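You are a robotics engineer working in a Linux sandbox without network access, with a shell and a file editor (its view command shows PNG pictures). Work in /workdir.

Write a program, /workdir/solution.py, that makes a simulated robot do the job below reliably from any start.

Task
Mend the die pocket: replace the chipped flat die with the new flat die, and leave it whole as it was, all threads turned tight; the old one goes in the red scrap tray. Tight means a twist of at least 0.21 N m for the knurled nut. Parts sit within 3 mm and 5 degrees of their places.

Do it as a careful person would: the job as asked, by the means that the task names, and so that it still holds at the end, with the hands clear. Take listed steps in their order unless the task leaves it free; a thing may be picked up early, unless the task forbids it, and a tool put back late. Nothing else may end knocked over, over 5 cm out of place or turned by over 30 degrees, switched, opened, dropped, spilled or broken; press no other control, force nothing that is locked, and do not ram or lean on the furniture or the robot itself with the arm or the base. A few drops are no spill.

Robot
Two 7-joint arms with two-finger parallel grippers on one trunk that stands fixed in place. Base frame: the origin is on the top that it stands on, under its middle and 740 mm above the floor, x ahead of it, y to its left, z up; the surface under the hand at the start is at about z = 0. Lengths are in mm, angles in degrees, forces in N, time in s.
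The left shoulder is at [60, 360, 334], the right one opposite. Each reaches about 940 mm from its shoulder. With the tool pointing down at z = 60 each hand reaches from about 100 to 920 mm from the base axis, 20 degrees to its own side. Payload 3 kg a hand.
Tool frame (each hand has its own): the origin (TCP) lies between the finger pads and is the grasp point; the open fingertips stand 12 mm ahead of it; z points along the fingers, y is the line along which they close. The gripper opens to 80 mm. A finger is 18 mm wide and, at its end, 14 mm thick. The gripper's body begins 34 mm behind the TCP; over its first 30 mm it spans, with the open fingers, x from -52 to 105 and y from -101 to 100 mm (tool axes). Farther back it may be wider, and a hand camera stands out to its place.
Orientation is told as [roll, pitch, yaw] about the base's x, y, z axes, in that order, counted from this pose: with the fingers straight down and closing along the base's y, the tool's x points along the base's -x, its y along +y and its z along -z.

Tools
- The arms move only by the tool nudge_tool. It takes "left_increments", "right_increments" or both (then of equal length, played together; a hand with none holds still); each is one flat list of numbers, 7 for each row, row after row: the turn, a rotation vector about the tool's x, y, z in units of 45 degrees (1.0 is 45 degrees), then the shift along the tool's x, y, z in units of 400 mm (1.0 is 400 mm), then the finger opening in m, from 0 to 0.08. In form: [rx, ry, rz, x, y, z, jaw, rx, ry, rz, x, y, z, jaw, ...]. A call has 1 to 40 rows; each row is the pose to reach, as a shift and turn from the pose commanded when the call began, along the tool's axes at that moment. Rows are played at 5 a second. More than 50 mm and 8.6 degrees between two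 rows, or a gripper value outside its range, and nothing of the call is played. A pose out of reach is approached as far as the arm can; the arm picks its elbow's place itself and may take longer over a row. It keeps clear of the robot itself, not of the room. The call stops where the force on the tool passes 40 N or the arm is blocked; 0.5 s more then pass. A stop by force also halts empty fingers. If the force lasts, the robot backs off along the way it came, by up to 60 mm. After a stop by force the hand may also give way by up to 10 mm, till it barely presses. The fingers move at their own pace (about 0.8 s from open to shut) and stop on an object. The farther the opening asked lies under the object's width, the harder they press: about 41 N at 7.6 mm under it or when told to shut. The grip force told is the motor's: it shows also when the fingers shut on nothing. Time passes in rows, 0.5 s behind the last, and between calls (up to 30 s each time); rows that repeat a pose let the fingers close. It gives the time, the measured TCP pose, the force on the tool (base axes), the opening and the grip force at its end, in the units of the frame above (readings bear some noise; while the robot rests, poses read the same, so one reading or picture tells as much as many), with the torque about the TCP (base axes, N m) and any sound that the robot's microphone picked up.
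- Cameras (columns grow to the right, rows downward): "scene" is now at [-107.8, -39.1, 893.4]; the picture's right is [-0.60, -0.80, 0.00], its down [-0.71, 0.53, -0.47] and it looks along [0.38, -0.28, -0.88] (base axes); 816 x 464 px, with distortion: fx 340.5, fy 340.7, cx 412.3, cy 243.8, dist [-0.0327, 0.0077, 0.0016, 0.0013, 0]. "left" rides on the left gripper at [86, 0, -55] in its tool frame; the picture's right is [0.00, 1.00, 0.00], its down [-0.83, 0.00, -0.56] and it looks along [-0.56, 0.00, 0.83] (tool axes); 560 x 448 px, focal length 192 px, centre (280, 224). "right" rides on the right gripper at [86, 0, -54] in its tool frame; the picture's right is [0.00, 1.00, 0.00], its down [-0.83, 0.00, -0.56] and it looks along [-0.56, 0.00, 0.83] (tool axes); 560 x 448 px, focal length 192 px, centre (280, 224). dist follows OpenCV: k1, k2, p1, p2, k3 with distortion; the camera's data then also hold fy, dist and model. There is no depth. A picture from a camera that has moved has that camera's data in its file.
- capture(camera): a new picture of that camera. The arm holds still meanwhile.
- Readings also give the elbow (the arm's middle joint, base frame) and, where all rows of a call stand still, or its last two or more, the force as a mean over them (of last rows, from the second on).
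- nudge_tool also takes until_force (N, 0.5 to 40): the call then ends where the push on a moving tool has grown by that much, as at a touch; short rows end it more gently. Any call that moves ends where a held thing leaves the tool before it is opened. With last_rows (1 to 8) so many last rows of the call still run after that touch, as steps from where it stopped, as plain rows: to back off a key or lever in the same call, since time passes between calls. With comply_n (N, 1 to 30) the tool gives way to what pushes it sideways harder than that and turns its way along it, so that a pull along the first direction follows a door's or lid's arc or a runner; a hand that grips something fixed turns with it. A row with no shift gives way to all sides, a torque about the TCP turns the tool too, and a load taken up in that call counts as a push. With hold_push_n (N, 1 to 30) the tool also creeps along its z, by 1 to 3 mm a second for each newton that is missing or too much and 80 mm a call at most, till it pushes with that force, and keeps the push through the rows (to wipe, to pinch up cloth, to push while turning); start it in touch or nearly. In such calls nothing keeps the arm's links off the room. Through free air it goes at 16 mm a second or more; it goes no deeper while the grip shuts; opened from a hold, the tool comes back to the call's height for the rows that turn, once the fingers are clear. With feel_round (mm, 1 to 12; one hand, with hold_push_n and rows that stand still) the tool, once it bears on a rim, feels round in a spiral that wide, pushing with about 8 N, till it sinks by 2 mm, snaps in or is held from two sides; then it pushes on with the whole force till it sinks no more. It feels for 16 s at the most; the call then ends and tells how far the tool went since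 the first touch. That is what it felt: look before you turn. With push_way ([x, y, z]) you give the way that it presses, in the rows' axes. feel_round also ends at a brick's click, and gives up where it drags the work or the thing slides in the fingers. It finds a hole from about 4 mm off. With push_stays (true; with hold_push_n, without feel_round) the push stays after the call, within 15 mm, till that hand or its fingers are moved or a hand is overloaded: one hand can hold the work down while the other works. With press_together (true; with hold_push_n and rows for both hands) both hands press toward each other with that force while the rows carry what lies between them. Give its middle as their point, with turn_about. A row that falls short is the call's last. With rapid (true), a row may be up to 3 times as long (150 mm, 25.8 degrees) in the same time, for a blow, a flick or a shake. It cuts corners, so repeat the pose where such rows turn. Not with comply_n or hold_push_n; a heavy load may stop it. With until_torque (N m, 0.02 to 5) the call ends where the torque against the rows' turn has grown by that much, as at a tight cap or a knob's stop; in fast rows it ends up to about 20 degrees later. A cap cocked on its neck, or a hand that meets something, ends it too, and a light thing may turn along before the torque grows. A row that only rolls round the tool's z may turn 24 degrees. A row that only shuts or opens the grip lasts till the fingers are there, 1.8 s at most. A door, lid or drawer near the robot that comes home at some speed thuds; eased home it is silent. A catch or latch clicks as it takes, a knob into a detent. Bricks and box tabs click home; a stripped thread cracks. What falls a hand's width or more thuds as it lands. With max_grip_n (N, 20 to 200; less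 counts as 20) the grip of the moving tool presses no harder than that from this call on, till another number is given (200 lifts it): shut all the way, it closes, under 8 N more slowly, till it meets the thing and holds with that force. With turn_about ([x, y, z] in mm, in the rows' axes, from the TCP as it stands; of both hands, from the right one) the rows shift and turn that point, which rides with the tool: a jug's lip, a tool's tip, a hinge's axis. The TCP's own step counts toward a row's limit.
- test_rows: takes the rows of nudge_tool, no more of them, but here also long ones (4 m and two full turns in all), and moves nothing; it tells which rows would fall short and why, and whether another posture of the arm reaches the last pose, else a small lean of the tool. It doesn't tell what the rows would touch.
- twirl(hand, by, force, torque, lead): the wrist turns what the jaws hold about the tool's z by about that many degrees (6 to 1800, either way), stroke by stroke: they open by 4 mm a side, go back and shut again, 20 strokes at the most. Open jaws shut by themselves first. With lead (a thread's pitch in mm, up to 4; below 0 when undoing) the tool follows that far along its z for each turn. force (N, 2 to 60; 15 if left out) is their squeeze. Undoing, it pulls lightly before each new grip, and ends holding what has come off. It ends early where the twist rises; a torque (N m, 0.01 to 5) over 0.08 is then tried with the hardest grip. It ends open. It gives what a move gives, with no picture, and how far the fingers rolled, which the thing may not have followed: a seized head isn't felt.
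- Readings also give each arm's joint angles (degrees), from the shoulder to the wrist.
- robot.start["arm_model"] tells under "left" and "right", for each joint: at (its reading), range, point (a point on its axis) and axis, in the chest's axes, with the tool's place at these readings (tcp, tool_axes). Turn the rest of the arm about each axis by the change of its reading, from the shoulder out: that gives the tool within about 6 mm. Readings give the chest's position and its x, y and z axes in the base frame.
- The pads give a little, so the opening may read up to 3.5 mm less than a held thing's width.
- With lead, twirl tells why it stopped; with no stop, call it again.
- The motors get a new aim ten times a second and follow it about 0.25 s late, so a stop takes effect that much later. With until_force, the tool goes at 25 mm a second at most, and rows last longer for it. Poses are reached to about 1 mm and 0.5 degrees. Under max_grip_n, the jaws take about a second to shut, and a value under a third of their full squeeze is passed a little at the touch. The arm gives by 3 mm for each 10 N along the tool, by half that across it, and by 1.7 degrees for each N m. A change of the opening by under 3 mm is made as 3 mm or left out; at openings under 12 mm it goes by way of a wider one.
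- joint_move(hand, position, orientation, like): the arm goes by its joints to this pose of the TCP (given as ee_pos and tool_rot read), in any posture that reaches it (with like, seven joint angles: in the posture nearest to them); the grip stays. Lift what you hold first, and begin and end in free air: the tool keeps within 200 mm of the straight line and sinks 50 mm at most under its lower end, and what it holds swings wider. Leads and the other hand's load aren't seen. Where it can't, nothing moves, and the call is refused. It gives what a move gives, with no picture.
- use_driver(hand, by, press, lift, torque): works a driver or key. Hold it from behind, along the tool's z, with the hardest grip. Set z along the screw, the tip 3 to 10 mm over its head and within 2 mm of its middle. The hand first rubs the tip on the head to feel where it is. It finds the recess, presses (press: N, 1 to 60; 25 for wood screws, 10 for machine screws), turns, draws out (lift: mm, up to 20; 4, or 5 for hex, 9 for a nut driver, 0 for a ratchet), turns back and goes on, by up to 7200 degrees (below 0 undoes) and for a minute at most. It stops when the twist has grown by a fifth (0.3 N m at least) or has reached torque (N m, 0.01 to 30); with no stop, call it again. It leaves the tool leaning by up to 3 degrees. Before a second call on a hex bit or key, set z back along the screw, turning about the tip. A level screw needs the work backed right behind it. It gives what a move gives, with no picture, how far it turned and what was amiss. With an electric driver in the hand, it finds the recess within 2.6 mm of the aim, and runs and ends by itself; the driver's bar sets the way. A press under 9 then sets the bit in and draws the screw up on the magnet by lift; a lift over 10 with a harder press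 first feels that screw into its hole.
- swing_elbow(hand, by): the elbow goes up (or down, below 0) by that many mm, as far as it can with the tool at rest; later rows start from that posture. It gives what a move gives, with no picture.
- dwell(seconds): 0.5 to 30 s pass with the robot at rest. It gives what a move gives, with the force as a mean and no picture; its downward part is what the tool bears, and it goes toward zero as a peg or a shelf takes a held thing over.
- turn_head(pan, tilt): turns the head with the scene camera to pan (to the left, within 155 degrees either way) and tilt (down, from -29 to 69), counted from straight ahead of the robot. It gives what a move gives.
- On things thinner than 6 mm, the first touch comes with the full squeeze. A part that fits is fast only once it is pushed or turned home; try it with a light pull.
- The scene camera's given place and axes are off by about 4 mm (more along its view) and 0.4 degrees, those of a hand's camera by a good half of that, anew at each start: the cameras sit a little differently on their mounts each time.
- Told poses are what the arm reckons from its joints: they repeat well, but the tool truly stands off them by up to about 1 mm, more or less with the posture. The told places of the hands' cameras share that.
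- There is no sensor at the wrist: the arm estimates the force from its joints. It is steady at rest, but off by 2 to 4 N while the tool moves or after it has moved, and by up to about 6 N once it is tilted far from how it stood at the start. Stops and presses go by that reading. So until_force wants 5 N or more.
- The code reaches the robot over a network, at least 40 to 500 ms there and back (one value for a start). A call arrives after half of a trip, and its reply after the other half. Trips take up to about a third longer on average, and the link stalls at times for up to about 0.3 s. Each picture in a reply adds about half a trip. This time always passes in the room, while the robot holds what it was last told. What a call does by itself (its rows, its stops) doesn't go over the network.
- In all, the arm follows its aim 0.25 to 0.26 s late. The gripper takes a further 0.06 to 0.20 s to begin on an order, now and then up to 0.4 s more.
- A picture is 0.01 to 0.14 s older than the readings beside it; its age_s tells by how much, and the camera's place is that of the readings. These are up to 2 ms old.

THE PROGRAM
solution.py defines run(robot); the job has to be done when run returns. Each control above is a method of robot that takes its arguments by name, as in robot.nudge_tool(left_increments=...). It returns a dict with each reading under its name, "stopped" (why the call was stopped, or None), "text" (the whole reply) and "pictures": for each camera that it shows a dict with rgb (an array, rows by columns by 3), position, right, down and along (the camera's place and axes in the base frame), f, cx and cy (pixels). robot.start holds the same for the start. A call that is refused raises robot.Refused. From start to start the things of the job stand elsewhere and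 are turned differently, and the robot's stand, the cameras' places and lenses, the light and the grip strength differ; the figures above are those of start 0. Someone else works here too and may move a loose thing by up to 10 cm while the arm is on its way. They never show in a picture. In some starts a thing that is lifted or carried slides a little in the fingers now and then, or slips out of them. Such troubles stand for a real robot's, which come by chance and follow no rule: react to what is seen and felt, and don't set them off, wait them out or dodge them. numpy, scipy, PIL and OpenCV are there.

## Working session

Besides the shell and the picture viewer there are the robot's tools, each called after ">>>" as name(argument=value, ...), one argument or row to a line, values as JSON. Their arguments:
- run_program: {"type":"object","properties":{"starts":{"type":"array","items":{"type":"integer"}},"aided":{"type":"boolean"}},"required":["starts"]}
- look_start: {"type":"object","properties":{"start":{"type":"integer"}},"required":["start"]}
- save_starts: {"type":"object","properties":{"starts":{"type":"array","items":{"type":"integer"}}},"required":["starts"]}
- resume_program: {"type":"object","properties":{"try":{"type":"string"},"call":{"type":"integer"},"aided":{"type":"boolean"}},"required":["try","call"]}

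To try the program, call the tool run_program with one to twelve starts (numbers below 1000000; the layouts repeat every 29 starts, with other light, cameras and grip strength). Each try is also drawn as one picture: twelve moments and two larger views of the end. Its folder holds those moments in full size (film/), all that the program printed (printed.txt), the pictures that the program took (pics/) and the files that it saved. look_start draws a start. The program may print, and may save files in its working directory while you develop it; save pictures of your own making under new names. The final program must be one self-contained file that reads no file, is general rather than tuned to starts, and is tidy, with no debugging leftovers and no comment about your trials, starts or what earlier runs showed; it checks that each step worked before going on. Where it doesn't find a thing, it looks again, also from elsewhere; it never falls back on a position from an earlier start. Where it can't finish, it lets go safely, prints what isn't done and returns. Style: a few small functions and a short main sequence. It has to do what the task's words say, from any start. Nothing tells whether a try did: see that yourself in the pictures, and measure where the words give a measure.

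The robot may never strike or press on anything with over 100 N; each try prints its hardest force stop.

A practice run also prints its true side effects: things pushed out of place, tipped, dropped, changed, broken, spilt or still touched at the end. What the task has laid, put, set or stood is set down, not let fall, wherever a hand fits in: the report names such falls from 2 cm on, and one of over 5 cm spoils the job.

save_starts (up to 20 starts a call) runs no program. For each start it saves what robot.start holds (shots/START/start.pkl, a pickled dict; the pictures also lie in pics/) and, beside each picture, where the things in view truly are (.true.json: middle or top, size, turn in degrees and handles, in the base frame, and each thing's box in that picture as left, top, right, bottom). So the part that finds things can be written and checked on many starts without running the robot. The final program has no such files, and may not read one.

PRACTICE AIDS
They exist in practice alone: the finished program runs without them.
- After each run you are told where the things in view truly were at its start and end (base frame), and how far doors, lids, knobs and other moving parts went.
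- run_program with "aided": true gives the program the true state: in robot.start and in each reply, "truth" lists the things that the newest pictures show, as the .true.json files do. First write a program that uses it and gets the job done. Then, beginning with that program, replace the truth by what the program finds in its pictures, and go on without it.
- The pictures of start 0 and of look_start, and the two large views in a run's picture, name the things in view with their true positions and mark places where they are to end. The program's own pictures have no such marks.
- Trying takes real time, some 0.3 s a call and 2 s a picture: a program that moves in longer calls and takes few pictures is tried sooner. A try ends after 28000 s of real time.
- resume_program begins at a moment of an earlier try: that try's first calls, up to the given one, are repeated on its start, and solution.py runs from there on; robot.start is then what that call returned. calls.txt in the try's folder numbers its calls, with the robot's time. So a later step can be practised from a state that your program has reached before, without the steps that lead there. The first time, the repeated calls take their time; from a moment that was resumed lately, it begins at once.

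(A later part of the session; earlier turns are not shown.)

>>> run_program(
  starts=[7025,7026,7027,7028,7029,7030,7031,7032,7033,7034,7035,7036],
)

```text
start 7025: the program ran to its end; ended at 836 s after 482 calls; force stops 0; side effects: none; picture: runs/065_start7025/film.png
truly, at the start (base frame, mm): die pocket middle [266.0, -118.0, 37.0], turned -128.0 degrees; flat die middle [66.0, -168.0, 17.0], turned 118.0 degrees; die clamp middle [300.0, -103.0, 56.0], turned -128.0 degrees; die clamp middle [260.0, -155.0, 56.0], turned -128.0 degrees; knurled nut middle [299.0, -102.0, 70.0], turned -128.0 degrees; knurled nut middle [259.0, -154.0, 70.0], turned -128.0 degrees; chipped flat die middle [261.0, -115.0, 33.0], turned -128.0 degrees; red scrap tray top [300.0, 130.0, 4.0], turned -90.0 degrees; leaflet middle [552.0, -33.0, 133.0], turned -89.0 degrees; scrap tray middle [300.0, 130.0, 15.0], turned -90.0 degrees; job card middle [560.0, 320.0, 0.0], turned -103.0 degrees; leaflet middle [841.0, -120.0, 133.0], turned 90.0 degrees; job card middle [820.0, -560.0, 0.0], turned 77.0 degrees
truly, at the end (base frame, mm): die pocket middle [267.0, -115.0, 37.0], turned -129.0 degrees; flat die middle [262.0, -112.0, 33.0], turned -129.0 degrees; die clamp middle [301.0, -101.0, 56.0], turned -129.0 degrees; die clamp middle [260.0, -152.0, 56.0], turned -129.0 degrees; knurled nut middle [300.0, -100.0, 70.0], turned 151.0 degrees; knurled nut middle [259.0, -151.0, 70.0], turned 61.0 degrees; chipped flat die middle [302.0, 129.0, 21.0], turned -90.0 degrees; red scrap tray top [300.0, 130.0, 4.0], turned -90.0 degrees
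The die pocket is mended.

start 7026: the program ran to its end; ended at 883 s after 520 calls; force stops 0; side effects: none; picture: runs/065_start7026/film.png
truly, at the start (base frame, mm): die pocket middle [237.0, -116.0, 37.0], turned -106.0 degrees; flat die middle [448.0, -421.0, 17.0], turned -17.0 degrees; die clamp middle [263.0, -89.0, 56.0], turned -106.0 degrees; die clamp middle [245.0, -152.0, 56.0], turned -106.0 degrees; knurled nut middle [262.0, -88.0, 70.0], turned -106.0 degrees; knurled nut middle [244.0, -152.0, 70.0], turned -106.0 degrees; chipped flat die middle [232.0, -114.0, 33.0], turned -106.0 degrees; red scrap tray top [400.0, 80.0, 4.0], turned -90.0 degrees; leaflet middle [643.0, -174.0, 133.0], turned -92.0 degrees; job card middle [660.0, 270.0, 0.0], turned -103.0 degrees; scrap tray middle [400.0, 80.0, 15.0], turned -90.0 degrees
truly, at the end (base frame, mm): die pocket middle [237.0, -115.0, 37.0], turned -107.0 degrees; flat die middle [231.0, -114.0, 33.0], turned -106.0 degrees; die clamp middle [263.0, -88.0, 56.0], turned -107.0 degrees; die clamp middle [244.0, -151.0, 56.0], turned -107.0 degrees; knurled nut middle [262.0, -88.0, 70.0], turned 158.0 degrees; knurled nut middle [243.0, -151.0, 70.0], turned 139.0 degrees; chipped flat die middle [402.0, 79.0, 21.0], turned -90.0 degrees; red scrap tray top [400.0, 80.0, 4.0], turned -90.0 degrees
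The die pocket is mended.

start 7027: the program ran to its end; ended at 927 s after 529 calls; force stops 0; side effects: none; picture: runs/065_start7027/film.png
truly, at the start (base frame, mm): die pocket middle [97.0, -150.0, 37.0], turned -72.0 degrees; flat die middle [409.0, -42.0, 17.0], turned -10.0 degrees; die clamp middle [103.0, -114.0, 56.0], turned -72.0 degrees; die clamp middle [123.0, -176.0, 56.0], turned -72.0 degrees; knurled nut middle [102.0, -114.0, 70.0], turned -72.0 degrees; knurled nut middle [122.0, -177.0, 70.0], turned -72.0 degrees; chipped flat die middle [91.0, -152.0, 33.0], turned -72.0 degrees; red scrap tray top [400.0, 180.0, 4.0], turned -90.0 degrees; leaflet middle [622.0, -110.0, 133.0], turned -94.0 degrees; scrap tray middle [400.0, 180.0, 15.0], turned -90.0 degrees; leaflet middle [941.0, -70.0, 133.0], turned 90.0 degrees
truly, at the end (base frame, mm): die pocket middle [98.0, -148.0, 37.0], turned -74.0 degrees; flat die middle [92.0, -150.0, 33.0], turned -73.0 degrees; die clamp middle [105.0, -112.0, 56.0], turned -73.0 degrees; die clamp middle [123.0, -175.0, 56.0], turned -73.0 degrees; knurled nut middle [104.0, -112.0, 70.0], turned -170.0 degrees; knurled nut middle [123.0, -175.0, 70.0], turned -155.0 degrees; chipped flat die middle [402.0, 180.0, 21.0], turned -90.0 degrees; red scrap tray top [400.0, 180.0, 4.0], turned -90.0 degrees
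The die pocket is mended.

start 7028: the program ran to its end; ended at 817 s after 514 calls; force stops 0; side effects: none; picture: runs/065_start7028/film.png
truly, at the start (base frame, mm): die pocket middle [315.0, -106.0, 37.0], turned -98.0 degrees; flat die middle [262.0, -339.0, 17.0], turned 5.0 degrees; die clamp middle [337.0, -76.0, 56.0], turned -98.0 degrees; die clamp middle [328.0, -141.0, 56.0], turned -98.0 degrees; knurled nut middle [336.0, -76.0, 70.0], turned -98.0 degrees; knurled nut middle [327.0, -141.0, 70.0], turned -98.0 degrees; chipped flat die middle [309.0, -105.0, 33.0], turned -98.0 degrees; red scrap tray top [400.0, 80.0, 4.0], turned -90.0 degrees; leaflet middle [536.0, -263.0, 133.0], turned -91.0 degrees; scrap tray middle [400.0, 80.0, 15.0], turned -90.0 degrees; job card middle [660.0, 270.0, 0.0], turned -103.0 degrees
truly, at the end (base frame, mm): die pocket middle [316.0, -105.0, 37.0], turned -100.0 degrees; flat die middle [310.0, -104.0, 33.0], turned -100.0 degrees; die clamp middle [339.0, -75.0, 56.0], turned -100.0 degrees; die clamp middle [328.0, -140.0, 56.0], turned -100.0 degrees; knurled nut middle [338.0, -75.0, 70.0], turned 166.0 degrees; knurled nut middle [326.0, -140.0, 70.0], turned 162.0 degrees; chipped flat die middle [402.0, 80.0, 21.0], turned -90.0 degrees; red scrap tray top [400.0, 80.0, 4.0], turned -90.0 degrees
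The die pocket is mended.

start 7029: the program ran to its end; ended at 999 s after 606 calls; force stops 0; side effects: none; picture: runs/065_start7029/film.png
truly, at the start (base frame, mm): die pocket middle [302.0, -134.0, 37.0], turned -75.0 degrees; flat die middle [146.0, -248.0, 17.0], turned -171.0 degrees; die clamp middle [310.0, -97.0, 56.0], turned -75.0 degrees; die clamp middle [326.0, -161.0, 56.0], turned -75.0 degrees; knurled nut middle [309.0, -98.0, 70.0], turned -75.0 degrees; knurled nut middle [326.0, -161.0, 70.0], turned -75.0 degrees; chipped flat die middle [296.0, -135.0, 33.0], turned -75.0 degrees; red scrap tray top [400.0, 180.0, 4.0], turned -90.0 degrees; leaflet middle [600.0, -98.0, 133.0], turned -92.0 degrees; job card middle [920.0, -510.0, 0.0], turned 77.0 degrees; scrap tray middle [400.0, 180.0, 15.0], turned -90.0 degrees; leaflet middle [941.0, -70.0, 133.0], turned 90.0 degrees; job card middle [660.0, 370.0, 0.0], turned -103.0 degrees
truly, at the end (base frame, mm): die pocket middle [303.0, -132.0, 37.0], turned -76.0 degrees; flat die middle [296.0, -133.0, 33.0], turned -76.0 degrees; die clamp middle [311.0, -95.0, 56.0], turned -77.0 degrees; die clamp middle [327.0, -160.0, 56.0], turned -75.0 degrees; knurled nut middle [310.0, -96.0, 70.0], turned 175.0 degrees; knurled nut middle [326.0, -160.0, 70.0], turned -161.0 degrees; chipped flat die middle [402.0, 181.0, 21.0], turned -90.0 degrees; red scrap tray top [400.0, 180.0, 4.0], turned -90.0 degrees
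Trying again: the clamp slipped out of the fingers.
The die pocket is mended.

start 7030: the program ran to its end; ended at 825 s after 514 calls; force stops 0; side effects: none; picture: runs/065_start7030/film.png
truly, at the start (base frame, mm): die pocket middle [276.0, -87.0, 37.0], turned -161.0 degrees; flat die middle [102.0, -171.0, 17.0], turned 158.0 degrees; die clamp middle [313.0, -92.0, 56.0], turned -161.0 degrees; die clamp middle [250.0, -113.0, 56.0], turned -161.0 degrees; knurled nut middle [313.0, -91.0, 70.0], turned -161.0 degrees; knurled nut middle [250.0, -112.0, 70.0], turned -161.0 degrees; chipped flat die middle [274.0, -81.0, 33.0], turned -161.0 degrees; red scrap tray top [350.0, 130.0, 4.0], turned -90.0 degrees; leaflet middle [538.0, -48.0, 133.0], turned -93.0 degrees; scrap tray middle [350.0, 130.0, 15.0], turned -90.0 degrees; job card middle [610.0, 320.0, 0.0], turned -103.0 degrees
truly, at the end (base frame, mm): die pocket middle [276.0, -87.0, 37.0], turned -162.0 degrees; flat die middle [274.0, -81.0, 33.0], turned -162.0 degrees; die clamp middle [312.0, -92.0, 56.0], turned -161.0 degrees; die clamp middle [250.0, -113.0, 56.0], turned -162.0 degrees; knurled nut middle [312.0, -92.0, 70.0], turned 107.0 degrees; knurled nut middle [249.0, -112.0, 70.0], turned 106.0 degrees; chipped flat die middle [352.0, 130.0, 21.0], turned -90.0 degrees; red scrap tray top [350.0, 130.0, 4.0], turned -90.0 degrees
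The die pocket is mended.

start 7031: the program ran to its end; ended at 905 s after 503 calls; force stops 0; side effects: none; picture: runs/065_start7031/film.png
truly, at the start (base frame, mm): die pocket middle [308.0, -77.0, 37.0], turned -54.0 degrees; flat die middle [116.0, -179.0, 17.0], turned -119.0 degrees; die clamp middle [303.0, -40.0, 56.0], turned -54.0 degrees; die clamp middle [341.0, -93.0, 56.0], turned -54.0 degrees; knurled nut middle [302.0, -41.0, 70.0], turned -54.0 degrees; knurled nut middle [341.0, -94.0, 70.0], turned -54.0 degrees; chipped flat die middle [303.0, -80.0, 33.0], turned -54.0 degrees; red scrap tray top [350.0, 130.0, 4.0], turned -90.0 degrees; leaflet middle [555.0, -190.0, 133.0], turned -78.0 degrees; job card middle [610.0, 320.0, 0.0], turned -103.0 degrees; scrap tray middle [350.0, 130.0, 15.0], turned -90.0 degrees
truly, at the end (base frame, mm): die pocket middle [306.0, -72.0, 37.0], turned -55.0 degrees; flat die middle [301.0, -76.0, 33.0], turned -54.0 degrees; die clamp middle [301.0, -35.0, 56.0], turned -56.0 degrees; die clamp middle [339.0, -89.0, 56.0], turned -54.0 degrees; knurled nut middle [300.0, -36.0, 70.0], turned -150.0 degrees; knurled nut middle [338.0, -90.0, 70.0], turned -139.0 degrees; chipped flat die middle [353.0, 128.0, 21.0], turned -91.0 degrees; red scrap tray top [350.0, 130.0, 4.0], turned -90.0 degrees
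The die pocket is mended.

start 7032: the program ran to its end; ended at 953 s after 774 calls; force stops 0; side effects: none; picture: runs/065_start7032/film.png
truly, at the start (base frame, mm): die pocket middle [276.0, 0.0, 37.0], turned -138.0 degrees; flat die middle [187.0, -292.0, 17.0], turned 127.0 degrees; die clamp middle [311.0, 10.0, 56.0], turned -138.0 degrees; die clamp middle [263.0, -35.0, 56.0], turned -138.0 degrees; knurled nut middle [311.0, 10.0, 70.0], turned -138.0 degrees; knurled nut middle [262.0, -34.0, 70.0], turned -138.0 degrees; chipped flat die middle [272.0, 4.0, 33.0], turned -138.0 degrees; red scrap tray top [400.0, 180.0, 4.0], turned -90.0 degrees; scrap tray middle [400.0, 180.0, 15.0], turned -90.0 degrees; job card middle [660.0, 370.0, 0.0], turned -103.0 degrees; leaflet middle [591.0, 64.0, 133.0], turned -98.0 degrees
truly, at the end (base frame, mm): die pocket middle [277.0, 1.0, 37.0], turned -139.0 degrees; flat die middle [273.0, 6.0, 33.0], turned -139.0 degrees; die clamp middle [312.0, 10.0, 56.0], turned -138.0 degrees; die clamp middle [263.0, -34.0, 56.0], turned -139.0 degrees; knurled nut middle [312.0, 11.0, 70.0], turned 124.0 degrees; knurled nut middle [263.0, -33.0, 70.0], turned -158.0 degrees; chipped flat die middle [402.0, 180.0, 21.0], turned -89.0 degrees; red scrap tray top [400.0, 180.0, 4.0], turned -90.0 degrees
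Trying again: the clamp slipped out of the fingers.
Trying again: the hand does not get there.
Trying again: the nut slipped out of the fingers.
The die pocket is mended.

start 7033: the program ran to its end; ended at 947 s after 543 calls; force stops 0; side effects: none; picture: runs/065_start7033/film.png
truly, at the start (base frame, mm): die pocket middle [314.0, -75.0, 37.0], turned -115.0 degrees; flat die middle [166.0, -71.0, 17.0], turned -87.0 degrees; die clamp middle [344.0, -52.0, 56.0], turned -115.0 degrees; die clamp middle [316.0, -112.0, 56.0], turned -115.0 degrees; knurled nut middle [343.0, -51.0, 70.0], turned -115.0 degrees; knurled nut middle [315.0, -111.0, 70.0], turned -115.0 degrees; chipped flat die middle [309.0, -72.0, 33.0], turned -115.0 degrees; red scrap tray top [350.0, 180.0, 4.0], turned -90.0 degrees; leaflet middle [540.0, -154.0, 133.0], turned -85.0 degrees; job card middle [610.0, 370.0, 0.0], turned -103.0 degrees; scrap tray middle [350.0, 180.0, 15.0], turned -90.0 degrees; leaflet middle [891.0, -70.0, 133.0], turned 90.0 degrees
truly, at the end (base frame, mm): die pocket middle [314.0, -74.0, 37.0], turned -115.0 degrees; flat die middle [309.0, -71.0, 33.0], turned -115.0 degrees; die clamp middle [344.0, -51.0, 56.0], turned -116.0 degrees; die clamp middle [316.0, -111.0, 56.0], turned -116.0 degrees; knurled nut middle [343.0, -51.0, 70.0], turned 147.0 degrees; knurled nut middle [314.0, -110.0, 70.0], turned 163.0 degrees; chipped flat die middle [351.0, 180.0, 21.0], turned -91.0 degrees; red scrap tray top [350.0, 180.0, 4.0], turned -90.0 degrees
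Trying again: the new die slipped out of the fingers.
The die pocket is mended.

start 7034: the program ran to its end; ended at 903 s after 485 calls; force stops 0; side effects: none; picture: runs/065_start7034/film.png
truly, at the start (base frame, mm): die pocket middle [279.0, -132.0, 37.0], turned -47.0 degrees; flat die middle [337.0, -326.0, 17.0], turned 89.0 degrees; die clamp middle [269.0, -97.0, 56.0], turned -47.0 degrees; die clamp middle [314.0, -145.0, 56.0], turned -47.0 degrees; knurled nut middle [268.0, -97.0, 70.0], turned -47.0 degrees; knurled nut middle [313.0, -146.0, 70.0], turned -47.0 degrees; chipped flat die middle [275.0, -137.0, 33.0], turned -47.0 degrees; red scrap tray top [330.0, 52.0, 4.0], turned -11.0 degrees; leaflet middle [634.0, -157.0, 133.0], turned -91.0 degrees; scrap tray middle [330.0, 52.0, 15.0], turned -11.0 degrees; leaflet middle [941.0, -70.0, 133.0], turned 90.0 degrees
truly, at the end (base frame, mm): die pocket middle [279.0, -131.0, 37.0], turned -47.0 degrees; flat die middle [274.0, -136.0, 33.0], turned -47.0 degrees; die clamp middle [269.0, -96.0, 56.0], turned -48.0 degrees; die clamp middle [314.0, -144.0, 56.0], turned -48.0 degrees; knurled nut middle [269.0, -96.0, 70.0], turned -142.0 degrees; knurled nut middle [314.0, -145.0, 70.0], turned -127.0 degrees; chipped flat die middle [331.0, 52.0, 21.0], turned -11.0 degrees; red scrap tray top [330.0, 52.0, 4.0], turned -11.0 degrees
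The die pocket is mended.

start 7035: the program ran to its end; ended at 913 s after 585 calls; force stops 0; side effects: none; picture: runs/065_start7035/film.png
truly, at the start (base frame, mm): die pocket middle [466.0, -286.0, 37.0], turned -82.0 degrees; flat die middle [236.0, -194.0, 17.0], turned 1.0 degrees; die clamp middle [478.0, -251.0, 56.0], turned -82.0 degrees; die clamp middle [487.0, -316.0, 56.0], turned -82.0 degrees; knurled nut middle [477.0, -251.0, 70.0], turned -82.0 degrees; knurled nut middle [486.0, -317.0, 70.0], turned -82.0 degrees; chipped flat die middle [460.0, -287.0, 33.0], turned -82.0 degrees; red scrap tray top [278.0, -46.0, 4.0], turned -138.0 degrees; leaflet middle [647.0, -124.0, 133.0], turned -91.0 degrees
truly, at the end (base frame, mm): die pocket middle [465.0, -286.0, 37.0], turned -83.0 degrees; flat die middle [459.0, -287.0, 33.0], turned -84.0 degrees; die clamp middle [478.0, -251.0, 56.0], turned -84.0 degrees; die clamp middle [486.0, -317.0, 56.0], turned -84.0 degrees; knurled nut middle [477.0, -252.0, 70.0], turned 151.0 degrees; knurled nut middle [485.0, -317.0, 70.0], turned 165.0 degrees; chipped flat die middle [278.0, -47.0, 21.0], turned -139.0 degrees; red scrap tray top [278.0, -46.0, 4.0], turned -138.0 degrees
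The die pocket is mended.

start 7036: the program ran to its end; ended at 906 s after 521 calls; force stops 0; side effects: none; picture: runs/065_start7036/film.png
truly, at the start (base frame, mm): die pocket middle [222.0, 3.0, 37.0], turned -103.0 degrees; flat die middle [80.0, -178.0, 17.0], turned 2.0 degrees; die clamp middle [246.0, 31.0, 56.0], turned -103.0 degrees; die clamp middle [232.0, -33.0, 56.0], turned -103.0 degrees; knurled nut middle [245.0, 32.0, 70.0], turned -103.0 degrees; knurled nut middle [231.0, -33.0, 70.0], turned -103.0 degrees; chipped flat die middle [216.0, 4.0, 33.0], turned -103.0 degrees; red scrap tray top [400.0, 180.0, 4.0], turned -90.0 degrees; leaflet middle [661.0, -83.0, 133.0], turned -91.0 degrees; job card middle [660.0, 370.0, 0.0], turned -103.0 degrees; scrap tray middle [400.0, 180.0, 15.0], turned -90.0 degrees; leaflet middle [941.0, -70.0, 133.0], turned 90.0 degrees
truly, at the end (base frame, mm): die pocket middle [223.0, 1.0, 37.0], turned -105.0 degrees; flat die middle [216.0, 3.0, 33.0], turned -105.0 degrees; die clamp middle [247.0, 29.0, 56.0], turned -105.0 degrees; die clamp middle [231.0, -35.0, 56.0], turned -106.0 degrees; knurled nut middle [247.0, 28.0, 70.0], turned 166.0 degrees; knurled nut middle [230.0, -35.0, 70.0], turned 164.0 degrees; chipped flat die middle [400.0, 181.0, 21.0], turned -90.0 degrees; red scrap tray top [400.0, 180.0, 4.0], turned -90.0 degrees
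The die pocket is mended.
```

>>> run_program(
  starts=[7037,7038,7039,7040,7041,7042,7043,7044,7045,7046,7047,7048],
)

```text
start 7037: the program ran to its end; ended at 908 s after 527 calls; force stops 0; side effects: none; picture: runs/066_start7037/film.png
truly, at the start (base frame, mm): die pocket middle [438.0, -118.0, 37.0], turned -147.0 degrees; flat die middle [287.0, -205.0, 17.0], turned -156.0 degrees; die clamp middle [475.0, -114.0, 56.0], turned -147.0 degrees; die clamp middle [420.0, -150.0, 56.0], turned -147.0 degrees; knurled nut middle [475.0, -113.0, 70.0], turned -147.0 degrees; knurled nut middle [419.0, -150.0, 70.0], turned -147.0 degrees; chipped flat die middle [435.0, -113.0, 33.0], turned -147.0 degrees; red scrap tray top [400.0, 130.0, 4.0], turned -90.0 degrees; leaflet middle [644.0, -44.0, 133.0], turned -89.0 degrees; job card middle [660.0, 320.0, 0.0], turned -103.0 degrees; scrap tray middle [400.0, 130.0, 15.0], turned -90.0 degrees
truly, at the end (base frame, mm): die pocket middle [435.0, -117.0, 37.0], turned -148.0 degrees; flat die middle [432.0, -112.0, 33.0], turned -148.0 degrees; die clamp middle [472.0, -114.0, 56.0], turned -146.0 degrees; die clamp middle [416.0, -150.0, 56.0], turned -148.0 degrees; knurled nut middle [471.0, -113.0, 70.0], turned 102.0 degrees; knurled nut middle [416.0, -149.0, 70.0], turned 92.0 degrees; chipped flat die middle [401.0, 131.0, 21.0], turned -89.0 degrees; red scrap tray top [400.0, 130.0, 4.0], turned -90.0 degrees
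The die pocket is mended.

start 7038: the program ran to its end; ended at 948 s after 604 calls; force stops 1, the hardest at 40 N; side effects: none; picture: runs/066_start7038/film.png
truly, at the start (base frame, mm): die pocket middle [192.0, -110.0, 37.0], turned -123.0 degrees; flat die middle [369.0, -200.0, 17.0], turned -81.0 degrees; die clamp middle [224.0, -91.0, 56.0], turned -123.0 degrees; die clamp middle [188.0, -147.0, 56.0], turned -123.0 degrees; knurled nut middle [223.0, -91.0, 70.0], turned -123.0 degrees; knurled nut middle [187.0, -146.0, 70.0], turned -123.0 degrees; chipped flat die middle [186.0, -107.0, 33.0], turned -123.0 degrees; red scrap tray top [400.0, 80.0, 4.0], turned -90.0 degrees; leaflet middle [572.0, -240.0, 133.0], turned -80.0 degrees; scrap tray middle [400.0, 80.0, 15.0], turned -90.0 degrees; job card middle [660.0, 270.0, 0.0], turned -103.0 degrees
truly, at the end (base frame, mm): die pocket middle [192.0, -108.0, 37.0], turned -125.0 degrees; flat die middle [186.0, -104.0, 33.0], turned -125.0 degrees; die clamp middle [224.0, -90.0, 56.0], turned -125.0 degrees; die clamp middle [187.0, -144.0, 56.0], turned -125.0 degrees; knurled nut middle [224.0, -90.0, 70.0], turned 146.0 degrees; knurled nut middle [186.0, -144.0, 70.0], turned 93.0 degrees; chipped flat die middle [401.0, 80.0, 21.0], turned -90.0 degrees; red scrap tray top [400.0, 80.0, 4.0], turned -90.0 degrees
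Trying again: the new die slipped out of the fingers.
Trying again: stopped in row 3 (left hand): the force on the tool passed its limit at 40 N (the readings are from after the stop); the commanded pose is now the measured one.
The die pocket is mended.

start 7039: the program ran to its end; ended at 908 s after 500 calls; force stops 0; side effects: none; picture: runs/066_start7039/film.png
truly, at the start (base frame, mm): die pocket middle [200.0, -127.0, 37.0], turned -112.0 degrees; flat die middle [336.0, -127.0, 17.0], turned -25.0 degrees; die clamp middle [228.0, -102.0, 56.0], turned -112.0 degrees; die clamp middle [204.0, -164.0, 56.0], turned -112.0 degrees; knurled nut middle [228.0, -102.0, 70.0], turned -112.0 degrees; knurled nut middle [203.0, -163.0, 70.0], turned -112.0 degrees; chipped flat die middle [195.0, -124.0, 33.0], turned -112.0 degrees; red scrap tray top [400.0, 180.0, 4.0], turned -90.0 degrees; leaflet middle [609.0, -98.0, 133.0], turned -103.0 degrees; scrap tray middle [400.0, 180.0, 15.0], turned -90.0 degrees
truly, at the end (base frame, mm): die pocket middle [201.0, -127.0, 37.0], turned -112.0 degrees; flat die middle [194.0, -125.0, 33.0], turned -112.0 degrees; die clamp middle [229.0, -103.0, 56.0], turned -113.0 degrees; die clamp middle [203.0, -164.0, 56.0], turned -113.0 degrees; knurled nut middle [228.0, -103.0, 70.0], turned 156.0 degrees; knurled nut middle [203.0, -164.0, 70.0], turned 167.0 degrees; chipped flat die middle [402.0, 179.0, 21.0], turned -90.0 degrees; red scrap tray top [400.0, 180.0, 4.0], turned -90.0 degrees
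The die pocket is mended.

start 7040: the program ran to its end; ended at 1009 s after 545 calls; force stops 0; side effects: none; picture: runs/066_start7040/film.png
truly, at the start (base frame, mm): die pocket middle [215.0, -186.0, 37.0], turned -95.0 degrees; flat die middle [324.0, -475.0, 17.0], turned -77.0 degrees; die clamp middle [234.0, -154.0, 56.0], turned -95.0 degrees; die clamp middle [229.0, -220.0, 56.0], turned -95.0 degrees; knurled nut middle [233.0, -154.0, 70.0], turned -95.0 degrees; knurled nut middle [228.0, -220.0, 70.0], turned -95.0 degrees; chipped flat die middle [209.0, -185.0, 33.0], turned -95.0 degrees; red scrap tray top [400.0, 80.0, 4.0], turned -90.0 degrees; leaflet middle [571.0, -137.0, 133.0], turned -91.0 degrees; scrap tray middle [400.0, 80.0, 15.0], turned -90.0 degrees; job card middle [660.0, 270.0, 0.0], turned -103.0 degrees
truly, at the end (base frame, mm): die pocket middle [216.0, -186.0, 37.0], turned -96.0 degrees; flat die middle [210.0, -185.0, 33.0], turned -96.0 degrees; die clamp middle [236.0, -154.0, 56.0], turned -96.0 degrees; die clamp middle [230.0, -220.0, 56.0], turned -96.0 degrees; knurled nut middle [235.0, -155.0, 70.0], turned 166.0 degrees; knurled nut middle [228.0, -220.0, 70.0], turned -122.0 degrees; chipped flat die middle [402.0, 79.0, 21.0], turned -90.0 degrees; red scrap tray top [400.0, 80.0, 4.0], turned -90.0 degrees
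The die pocket is mended.

start 7041: the program ran to its end; ended at 903 s after 541 calls; force stops 1, the hardest at 40 N; side effects: none; picture: runs/066_start7041/film.png
truly, at the start (base frame, mm): die pocket middle [392.0, -119.0, 37.0], turned -157.0 degrees; flat die middle [142.0, -6.0, 17.0], turned -136.0 degrees; die clamp middle [429.0, -121.0, 56.0], turned -157.0 degrees; die clamp middle [368.0, -147.0, 56.0], turned -157.0 degrees; knurled nut middle [428.0, -120.0, 70.0], turned -157.0 degrees; knurled nut middle [368.0, -146.0, 70.0], turned -157.0 degrees; chipped flat die middle [389.0, -113.0, 33.0], turned -157.0 degrees; red scrap tray top [400.0, 180.0, 4.0], turned -90.0 degrees; leaflet middle [619.0, -182.0, 133.0], turned -97.0 degrees; scrap tray middle [400.0, 180.0, 15.0], turned -90.0 degrees; job card middle [660.0, 370.0, 0.0], turned -103.0 degrees
truly, at the end (base frame, mm): die pocket middle [387.0, -125.0, 37.0], turned -159.0 degrees; flat die middle [385.0, -119.0, 33.0], turned -159.0 degrees; die clamp middle [424.0, -129.0, 56.0], turned -158.0 degrees; die clamp middle [362.0, -153.0, 56.0], turned -157.0 degrees; knurled nut middle [424.0, -128.0, 70.0], turned 82.0 degrees; knurled nut middle [362.0, -152.0, 70.0], turned 76.0 degrees; chipped flat die middle [402.0, 181.0, 21.0], turned -90.0 degrees; red scrap tray top [400.0, 180.0, 4.0], turned -90.0 degrees
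Trying again: stopped in row 3 (right hand): the force on the tool passed its limit at 40 N (the readings are from after the stop); the commanded pose is now the measured one.
The die pocket is mended.

start 7042: the program ran to its end; ended at 900 s after 536 calls; force stops 0; side effects: none; picture: runs/066_start7042/film.png
truly, at the start (base frame, mm): die pocket middle [89.0, -133.0, 37.0], turned -95.0 degrees; flat die middle [333.0, -121.0, 17.0], turned -157.0 degrees; die clamp middle [109.0, -102.0, 56.0], turned -95.0 degrees; die clamp middle [102.0, -168.0, 56.0], turned -95.0 degrees; knurled nut middle [108.0, -102.0, 70.0], turned -95.0 degrees; knurled nut middle [101.0, -168.0, 70.0], turned -95.0 degrees; chipped flat die middle [83.0, -133.0, 33.0], turned -95.0 degrees; red scrap tray top [350.0, 130.0, 4.0], turned -90.0 degrees; leaflet middle [548.0, -12.0, 133.0], turned -96.0 degrees; scrap tray middle [350.0, 130.0, 15.0], turned -90.0 degrees; leaflet middle [891.0, -120.0, 133.0], turned 90.0 degrees
truly, at the end (base frame, mm): die pocket middle [88.0, -131.0, 37.0], turned -96.0 degrees; flat die middle [82.0, -130.0, 33.0], turned -96.0 degrees; die clamp middle [109.0, -100.0, 56.0], turned -96.0 degrees; die clamp middle [101.0, -165.0, 56.0], turned -96.0 degrees; knurled nut middle [108.0, -100.0, 70.0], turned 142.0 degrees; knurled nut middle [100.0, -165.0, 70.0], turned 137.0 degrees; chipped flat die middle [352.0, 130.0, 21.0], turned -90.0 degrees; red scrap tray top [350.0, 130.0, 4.0], turned -90.0 degrees
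The die pocket is mended.

start 7043: the program ran to its end; ended at 816 s after 496 calls; force stops 0; side effects: none; picture: runs/066_start7043/film.png
truly, at the start (base frame, mm): die pocket middle [287.0, -99.0, 37.0], turned -61.0 degrees; flat die middle [364.0, -335.0, 17.0], turned 106.0 degrees; die clamp middle [286.0, -62.0, 56.0], turned -61.0 degrees; die clamp middle [318.0, -119.0, 56.0], turned -61.0 degrees; knurled nut middle [285.0, -62.0, 70.0], turned -61.0 degrees; knurled nut middle [317.0, -120.0, 70.0], turned -61.0 degrees; chipped flat die middle [282.0, -102.0, 33.0], turned -61.0 degrees; red scrap tray top [350.0, 130.0, 4.0], turned -90.0 degrees; leaflet middle [550.0, -44.0, 133.0], turned -94.0 degrees; scrap tray middle [350.0, 130.0, 15.0], turned -90.0 degrees; job card middle [610.0, 320.0, 0.0], turned -103.0 degrees
truly, at the end (base frame, mm): die pocket middle [285.0, -96.0, 37.0], turned -63.0 degrees; flat die middle [279.0, -99.0, 33.0], turned -62.0 degrees; die clamp middle [286.0, -59.0, 56.0], turned -62.0 degrees; die clamp middle [316.0, -117.0, 56.0], turned -62.0 degrees; knurled nut middle [284.0, -59.0, 70.0], turned -140.0 degrees; knurled nut middle [315.0, -118.0, 70.0], turned -142.0 degrees; chipped flat die middle [352.0, 129.0, 21.0], turned -90.0 degrees; red scrap tray top [350.0, 130.0, 4.0], turned -90.0 degrees
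The die pocket is mended.

start 7044: the program ran to its end; ended at 820 s after 485 calls; force stops 0; side effects: none; picture: runs/066_start7044/film.png
truly, at the start (base frame, mm): die pocket middle [209.0, -135.0, 37.0], turned -91.0 degrees; flat die middle [382.0, -118.0, 17.0], turned -38.0 degrees; die clamp middle [226.0, -103.0, 56.0], turned -91.0 degrees; die clamp middle [225.0, -169.0, 56.0], turned -91.0 degrees; knurled nut middle [225.0, -103.0, 70.0], turned -91.0 degrees; knurled nut middle [224.0, -168.0, 70.0], turned -91.0 degrees; chipped flat die middle [203.0, -135.0, 33.0], turned -91.0 degrees; red scrap tray top [400.0, 180.0, 4.0], turned -90.0 degrees; scrap tray middle [400.0, 180.0, 15.0], turned -90.0 degrees; leaflet middle [571.0, -144.0, 133.0], turned -85.0 degrees; job card middle [660.0, 370.0, 0.0], turned -103.0 degrees
truly, at the end (base frame, mm): die pocket middle [207.0, -133.0, 37.0], turned -94.0 degrees; flat die middle [201.0, -133.0, 33.0], turned -93.0 degrees; die clamp middle [226.0, -102.0, 56.0], turned -93.0 degrees; die clamp middle [223.0, -167.0, 56.0], turned -94.0 degrees; knurled nut middle [225.0, -101.0, 70.0], turned 171.0 degrees; knurled nut middle [221.0, -167.0, 70.0], turned 120.0 degrees; chipped flat die middle [399.0, 181.0, 21.0], turned -89.0 degrees; red scrap tray top [400.0, 180.0, 4.0], turned -90.0 degrees
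The die pocket is mended.

start 7045: the program ran to its end; ended at 1079 s after 561 calls; force stops 0; side effects: none; picture: runs/066_start7045/film.png
truly, at the start (base frame, mm): die pocket middle [323.0, -301.0, 37.0], turned -137.0 degrees; flat die middle [152.0, -181.0, 17.0], turned -69.0 degrees; die clamp middle [358.0, -290.0, 56.0], turned -137.0 degrees; die clamp middle [310.0, -336.0, 56.0], turned -137.0 degrees; knurled nut middle [358.0, -290.0, 70.0], turned -137.0 degrees; knurled nut middle [309.0, -335.0, 70.0], turned -137.0 degrees; chipped flat die middle [318.0, -296.0, 33.0], turned -137.0 degrees; red scrap tray top [350.0, 80.0, 4.0], turned -90.0 degrees; leaflet middle [558.0, -117.0, 133.0], turned -95.0 degrees; scrap tray middle [350.0, 80.0, 15.0], turned -90.0 degrees; leaflet middle [891.0, -170.0, 133.0], turned 90.0 degrees
truly, at the end (base frame, mm): die pocket middle [320.0, -297.0, 37.0], turned -137.0 degrees; flat die middle [315.0, -292.0, 33.0], turned -137.0 degrees; die clamp middle [356.0, -287.0, 56.0], turned -136.0 degrees; die clamp middle [308.0, -332.0, 56.0], turned -137.0 degrees; knurled nut middle [355.0, -286.0, 70.0], turned 134.0 degrees; knurled nut middle [307.0, -331.0, 70.0], turned 158.0 degrees; chipped flat die middle [352.0, 80.0, 21.0], turned -90.0 degrees; red scrap tray top [350.0, 80.0, 4.0], turned -90.0 degrees
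Trying again: the nut slipped out of the fingers.
Trying again: the hand does not get there.
Trying again: the hand does not get there.
Trying again: the nut slipped out of the fingers.
The die pocket is mended.

start 7046: the program ran to its end; ended at 1013 s after 1101 calls; force stops 0; side effects: none; picture: runs/066_start7046/film.png
truly, at the start (base frame, mm): die pocket middle [181.0, -90.0, 37.0], turned -121.0 degrees; flat die middle [65.0, -240.0, 17.0], turned -20.0 degrees; die clamp middle [212.0, -70.0, 56.0], turned -121.0 degrees; die clamp middle [178.0, -127.0, 56.0], turned -121.0 degrees; knurled nut middle [211.0, -70.0, 70.0], turned -121.0 degrees; knurled nut middle [178.0, -127.0, 70.0], turned -121.0 degrees; chipped flat die middle [175.0, -87.0, 33.0], turned -121.0 degrees; red scrap tray top [300.0, 130.0, 4.0], turned -90.0 degrees; leaflet middle [543.0, -13.0, 133.0], turned -95.0 degrees; leaflet middle [841.0, -120.0, 133.0], turned 90.0 degrees; job card middle [560.0, 320.0, 0.0], turned -103.0 degrees; job card middle [820.0, -560.0, 0.0], turned 77.0 degrees
truly, at the end (base frame, mm): die pocket middle [181.0, -88.0, 37.0], turned -123.0 degrees; flat die middle [175.0, -84.0, 33.0], turned -123.0 degrees; die clamp middle [213.0, -69.0, 56.0], turned -123.0 degrees; die clamp middle [178.0, -125.0, 56.0], turned -123.0 degrees; knurled nut middle [212.0, -69.0, 70.0], turned 143.0 degrees; knurled nut middle [176.0, -124.0, 70.0], turned -128.0 degrees; chipped flat die middle [303.0, 129.0, 21.0], turned -90.0 degrees; red scrap tray top [300.0, 130.0, 4.0], turned -90.0 degrees
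Trying again: the hand does not get there.
Trying again: the hand does not get there.
Trying again: the clamp slipped out of the fingers.
The die pocket is mended.

start 7047: the program ran to its end; ended at 879 s after 497 calls; force stops 0; side effects: none; picture: runs/066_start7047/film.png
truly, at the start (base frame, mm): die pocket middle [224.0, -115.0, 37.0], turned -142.0 degrees; flat die middle [226.0, -327.0, 17.0], turned -12.0 degrees; die clamp middle [260.0, -108.0, 56.0], turned -142.0 degrees; die clamp middle [208.0, -149.0, 56.0], turned -142.0 degrees; knurled nut middle [259.0, -107.0, 70.0], turned -142.0 degrees; knurled nut middle [208.0, -148.0, 70.0], turned -142.0 degrees; chipped flat die middle [220.0, -110.0, 33.0], turned -142.0 degrees; red scrap tray top [400.0, 80.0, 4.0], turned -90.0 degrees; leaflet middle [642.0, -68.0, 133.0], turned -95.0 degrees; scrap tray middle [400.0, 80.0, 15.0], turned -90.0 degrees; job card middle [660.0, 270.0, 0.0], turned -103.0 degrees
truly, at the end (base frame, mm): die pocket middle [224.0, -114.0, 37.0], turned -143.0 degrees; flat die middle [220.0, -108.0, 33.0], turned -143.0 degrees; die clamp middle [260.0, -107.0, 56.0], turned -143.0 degrees; die clamp middle [208.0, -147.0, 56.0], turned -143.0 degrees; knurled nut middle [260.0, -106.0, 70.0], turned 123.0 degrees; knurled nut middle [207.0, -146.0, 70.0], turned 124.0 degrees; chipped flat die middle [402.0, 80.0, 21.0], turned -90.0 degrees; red scrap tray top [400.0, 80.0, 4.0], turned -90.0 degrees
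The die pocket is mended.

start 7048: the program ran to its end; ended at 904 s after 612 calls; force stops 0; side effects: none; picture: runs/066_start7048/film.png
truly, at the start (base frame, mm): die pocket middle [317.0, -166.0, 37.0], turned -62.0 degrees; flat die middle [178.0, -145.0, 17.0], turned -66.0 degrees; die clamp middle [317.0, -129.0, 56.0], turned -62.0 degrees; die clamp middle [348.0, -187.0, 56.0], turned -62.0 degrees; knurled nut middle [316.0, -129.0, 70.0], turned -62.0 degrees; knurled nut middle [347.0, -188.0, 70.0], turned -62.0 degrees; chipped flat die middle [312.0, -169.0, 33.0], turned -62.0 degrees; red scrap tray top [350.0, 80.0, 4.0], turned -90.0 degrees; leaflet middle [551.0, -181.0, 133.0], turned -97.0 degrees; scrap tray middle [350.0, 80.0, 15.0], turned -90.0 degrees; job card middle [610.0, 270.0, 0.0], turned -103.0 degrees
truly, at the end (base frame, mm): die pocket middle [315.0, -164.0, 37.0], turned -62.0 degrees; flat die middle [310.0, -167.0, 33.0], turned -62.0 degrees; die clamp middle [315.0, -127.0, 56.0], turned -62.0 degrees; die clamp middle [346.0, -185.0, 56.0], turned -64.0 degrees; knurled nut middle [37.0, -257.0, 14.0], turned 63.0 degrees; knurled nut middle [191.0, 0.0, 8.0], turned -124.0 degrees; chipped flat die middle [351.0, 80.0, 21.0], turned -90.0 degrees; red scrap tray top [350.0, 80.0, 4.0], turned -90.0 degrees
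Trying again: the nut slipped out of the fingers.
Trying again: the new die slipped out of the fingers.
Trying again: the new die slipped out of the fingers.
Trying again: the new die slipped out of the fingers.
Trying again: the new die is not between the fingers.
Trying again: the new die slipped out of the fingers.
Trying again: the new die is not between the fingers.
Stopped: the nut lies where no hand can take it. Not done: screw a nut on tight; screw a nut on tight; leave the scrap tray in its place; check the whole pocket.
```

```bash
cd /workdir && cmp solution.py /tmp/final_v2.py && echo same && ls runs/066_start7048 runs/066_start7048/film && cat runs/066_start7048/printed.txt | tail -60
```

```text
same
runs/066_start7048:
calls.txt
film
film.png
pics
printed.txt
solution.py

runs/066_start7048/film:
00_0s.png
01_48s.png
02_75s.png
03_112s.png
04_162s.png
05_217s.png
06_275s.png
07_385s.png
08_538s.png
09_707s.png
10_786s.png
11_904s.png
Trying again: the nut slipped out of the fingers.
Trying again: the new die slipped out of the fingers.
Trying again: the new die slipped out of the fingers.
Trying again: the new die slipped out of the fingers.
Trying again: the new die is not between the fingers.
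Trying again: the new die slipped out of the fingers.
Trying again: the new die is not between the fingers.
Stopped: the nut lies where no hand can take it. Not done: screw a nut on tight; screw a nut on tight; leave the scrap tray in its place; check the whole pocket.
```

```bash
cd /workdir && wc -l src/*.py && cat src/3*.py
```

```text
  228 src/1_shapes.py
  216 src/2_vision.py
   77 src/3_bench.py
  215 src/4_arm.py
  598 src/5_job.py
 1334 total

class Bench:
    """The table and what is known of the things on it."""

    def __init__(self):
        self.pocket = Thing('die pocket', POCKET, loose=False)
        self.tray = Thing('scrap tray', TRAY, FLIPS[:2], loose=False, walls=TRAY_WALLS)
        self.old_die, self.new_die = Thing('chipped die', OLD_DIE, FLIPS), Thing('new die', NEW_DIE)
        self.clamps = [Thing('clamp', CLAMP, FLIPS[::2], mark=clamp_mark()) for _ in CLAMP_SEATS]
        self.nuts = [Thing('nut', NUT, SPINS) for _ in NUT_SEATS]
        riders = [self.old_die, *self.clamps, *self.nuts]
        for rider, seat in zip(riders, [DIE_SEAT, *CLAMP_SEATS, *NUT_SEATS]):
            rider.host, rider.offset, rider.seat = self.pocket, seat, seat
        self.new_die.seat = DIE_SEAT
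        self.things = [self.pocket, self.tray, self.new_die, *riders]
        self.stand = boxes(frame(), STAND)
        self.fixtures = [Box(frame(z=-50), np.array((2000, 2000, 50)))] + [     # higher up, the arms keep clear unaided
            Box(frame(*centre[:2]), np.array((size[0] / 2, size[1] / 2, min(size[2], 25))))
            for centre, size, *_ in STAND]
        self.lanes, self.ends = np.arange(-450, 451, 30), np.full(31, 700)
        self.spots = np.zeros((0, 3))

    def measure(self, view):
        """Take from an overview where the bare table ends, and where there is room to set things down."""
        wood = np.uint8(view.colours == WOOD)
        points = grid(np.arange(400, 711, 10), self.lanes, [0])
        bare = read(cv2.erode(wood, np.ones((9, 9))), view.project(points))
        self.ends = grey_closing((bare * points[:, 0]).reshape(-1, len(self.lanes)).max(0, initial=400), 7) + 10
        self.fixtures += [Box(frame(end, lane, 0, pitch=26) @ frame(100, 0, 150), np.array((100, 25, 150)))
                          for end, lane in zip(self.ends, self.lanes)]      # the leaflet leans back from there
        points = grid(np.arange(130, 560, 30), np.arange(-480, 481, 30), [0])
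        self.spots = points[read(cv2.blur(np.float32(wood), (33, 33)), view.project(points)) > .97]

    def on_table(self, points):
        x, y = points[:, 0], points[:, 1]
        return (x > -80) & (abs(y) < 650) & (x < np.interp(y, self.lanes, self.ends))

    def around(self, *left_out):
        """The boxes of all things whose place is known, but for these."""
        return [box for thing in self.things if thing not in left_out and thing.pose is not None
                for box in boxes(thing.pose, thing.walls)]

    def obstacles(self, *left_out):
        return self.fixtures + self.around(*left_out)

    def guesses(self, thing, views, lying):
        riders = [rider for rider in self.things if rider.host is thing]
        return search(thing, views, self.around(thing, *riders), self.on_table, lying)

    def fit(self, thing, views, guesses, give, favour=0, **freedom):
        """The best fit from these guesses, with some favour for the first; the thing's mark tells its ends apart."""
        host, offset, fits = thing.host, thing.offset, []
        for guess in guesses:
            thing.place(guess)
            fits.append(refine(thing, views, self.stand + self.around(thing), guess, give, **freedom))
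        thing.host, thing.offset = host, offset
        merits = [fit.quality + .15 * shows_mark(thing, views, fit.pose) + favour * (fit is fits[0]) for fit in fits]
        return fits[np.argmax(merits)]

    def host_at(self, pose):
        """The pocket or the tray, if the pose lies over it."""
        return next((host for host in (self.pocket, self.tray)
                     if (abs(relative(host.pose, pose)[:2, 3]) < host.half[:2]).all()), None)

    def gaps(self, thing, poses):
        """For each pose of a thing, how far its body is from all but the table."""
        return clearance(poses, boxes(frame(), thing.solids[:1]), self.obstacles(thing)[1:])

    def floats(self, thing, pose):
        return abs(pose[2, 3] - thing.depth(pose)) > 7 and self.gaps(thing, pose)[0] > 3

    def settle(self, thing, pose):
        """Note a thing's pose. What has nothing to lean on is levelled; what rests on another thing moves with it."""
        host = self.host_at(pose) if thing.loose else None
        alone = self.gaps(thing, pose)[0] > 3
        flat = thing.tip(pose) < (32 if alone else 5) and pose[2, 3] - thing.depth(pose) < (8 if alone else 2.5)
        thing.place(thing.rested(pose) if flat and not host else pose, host)
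```

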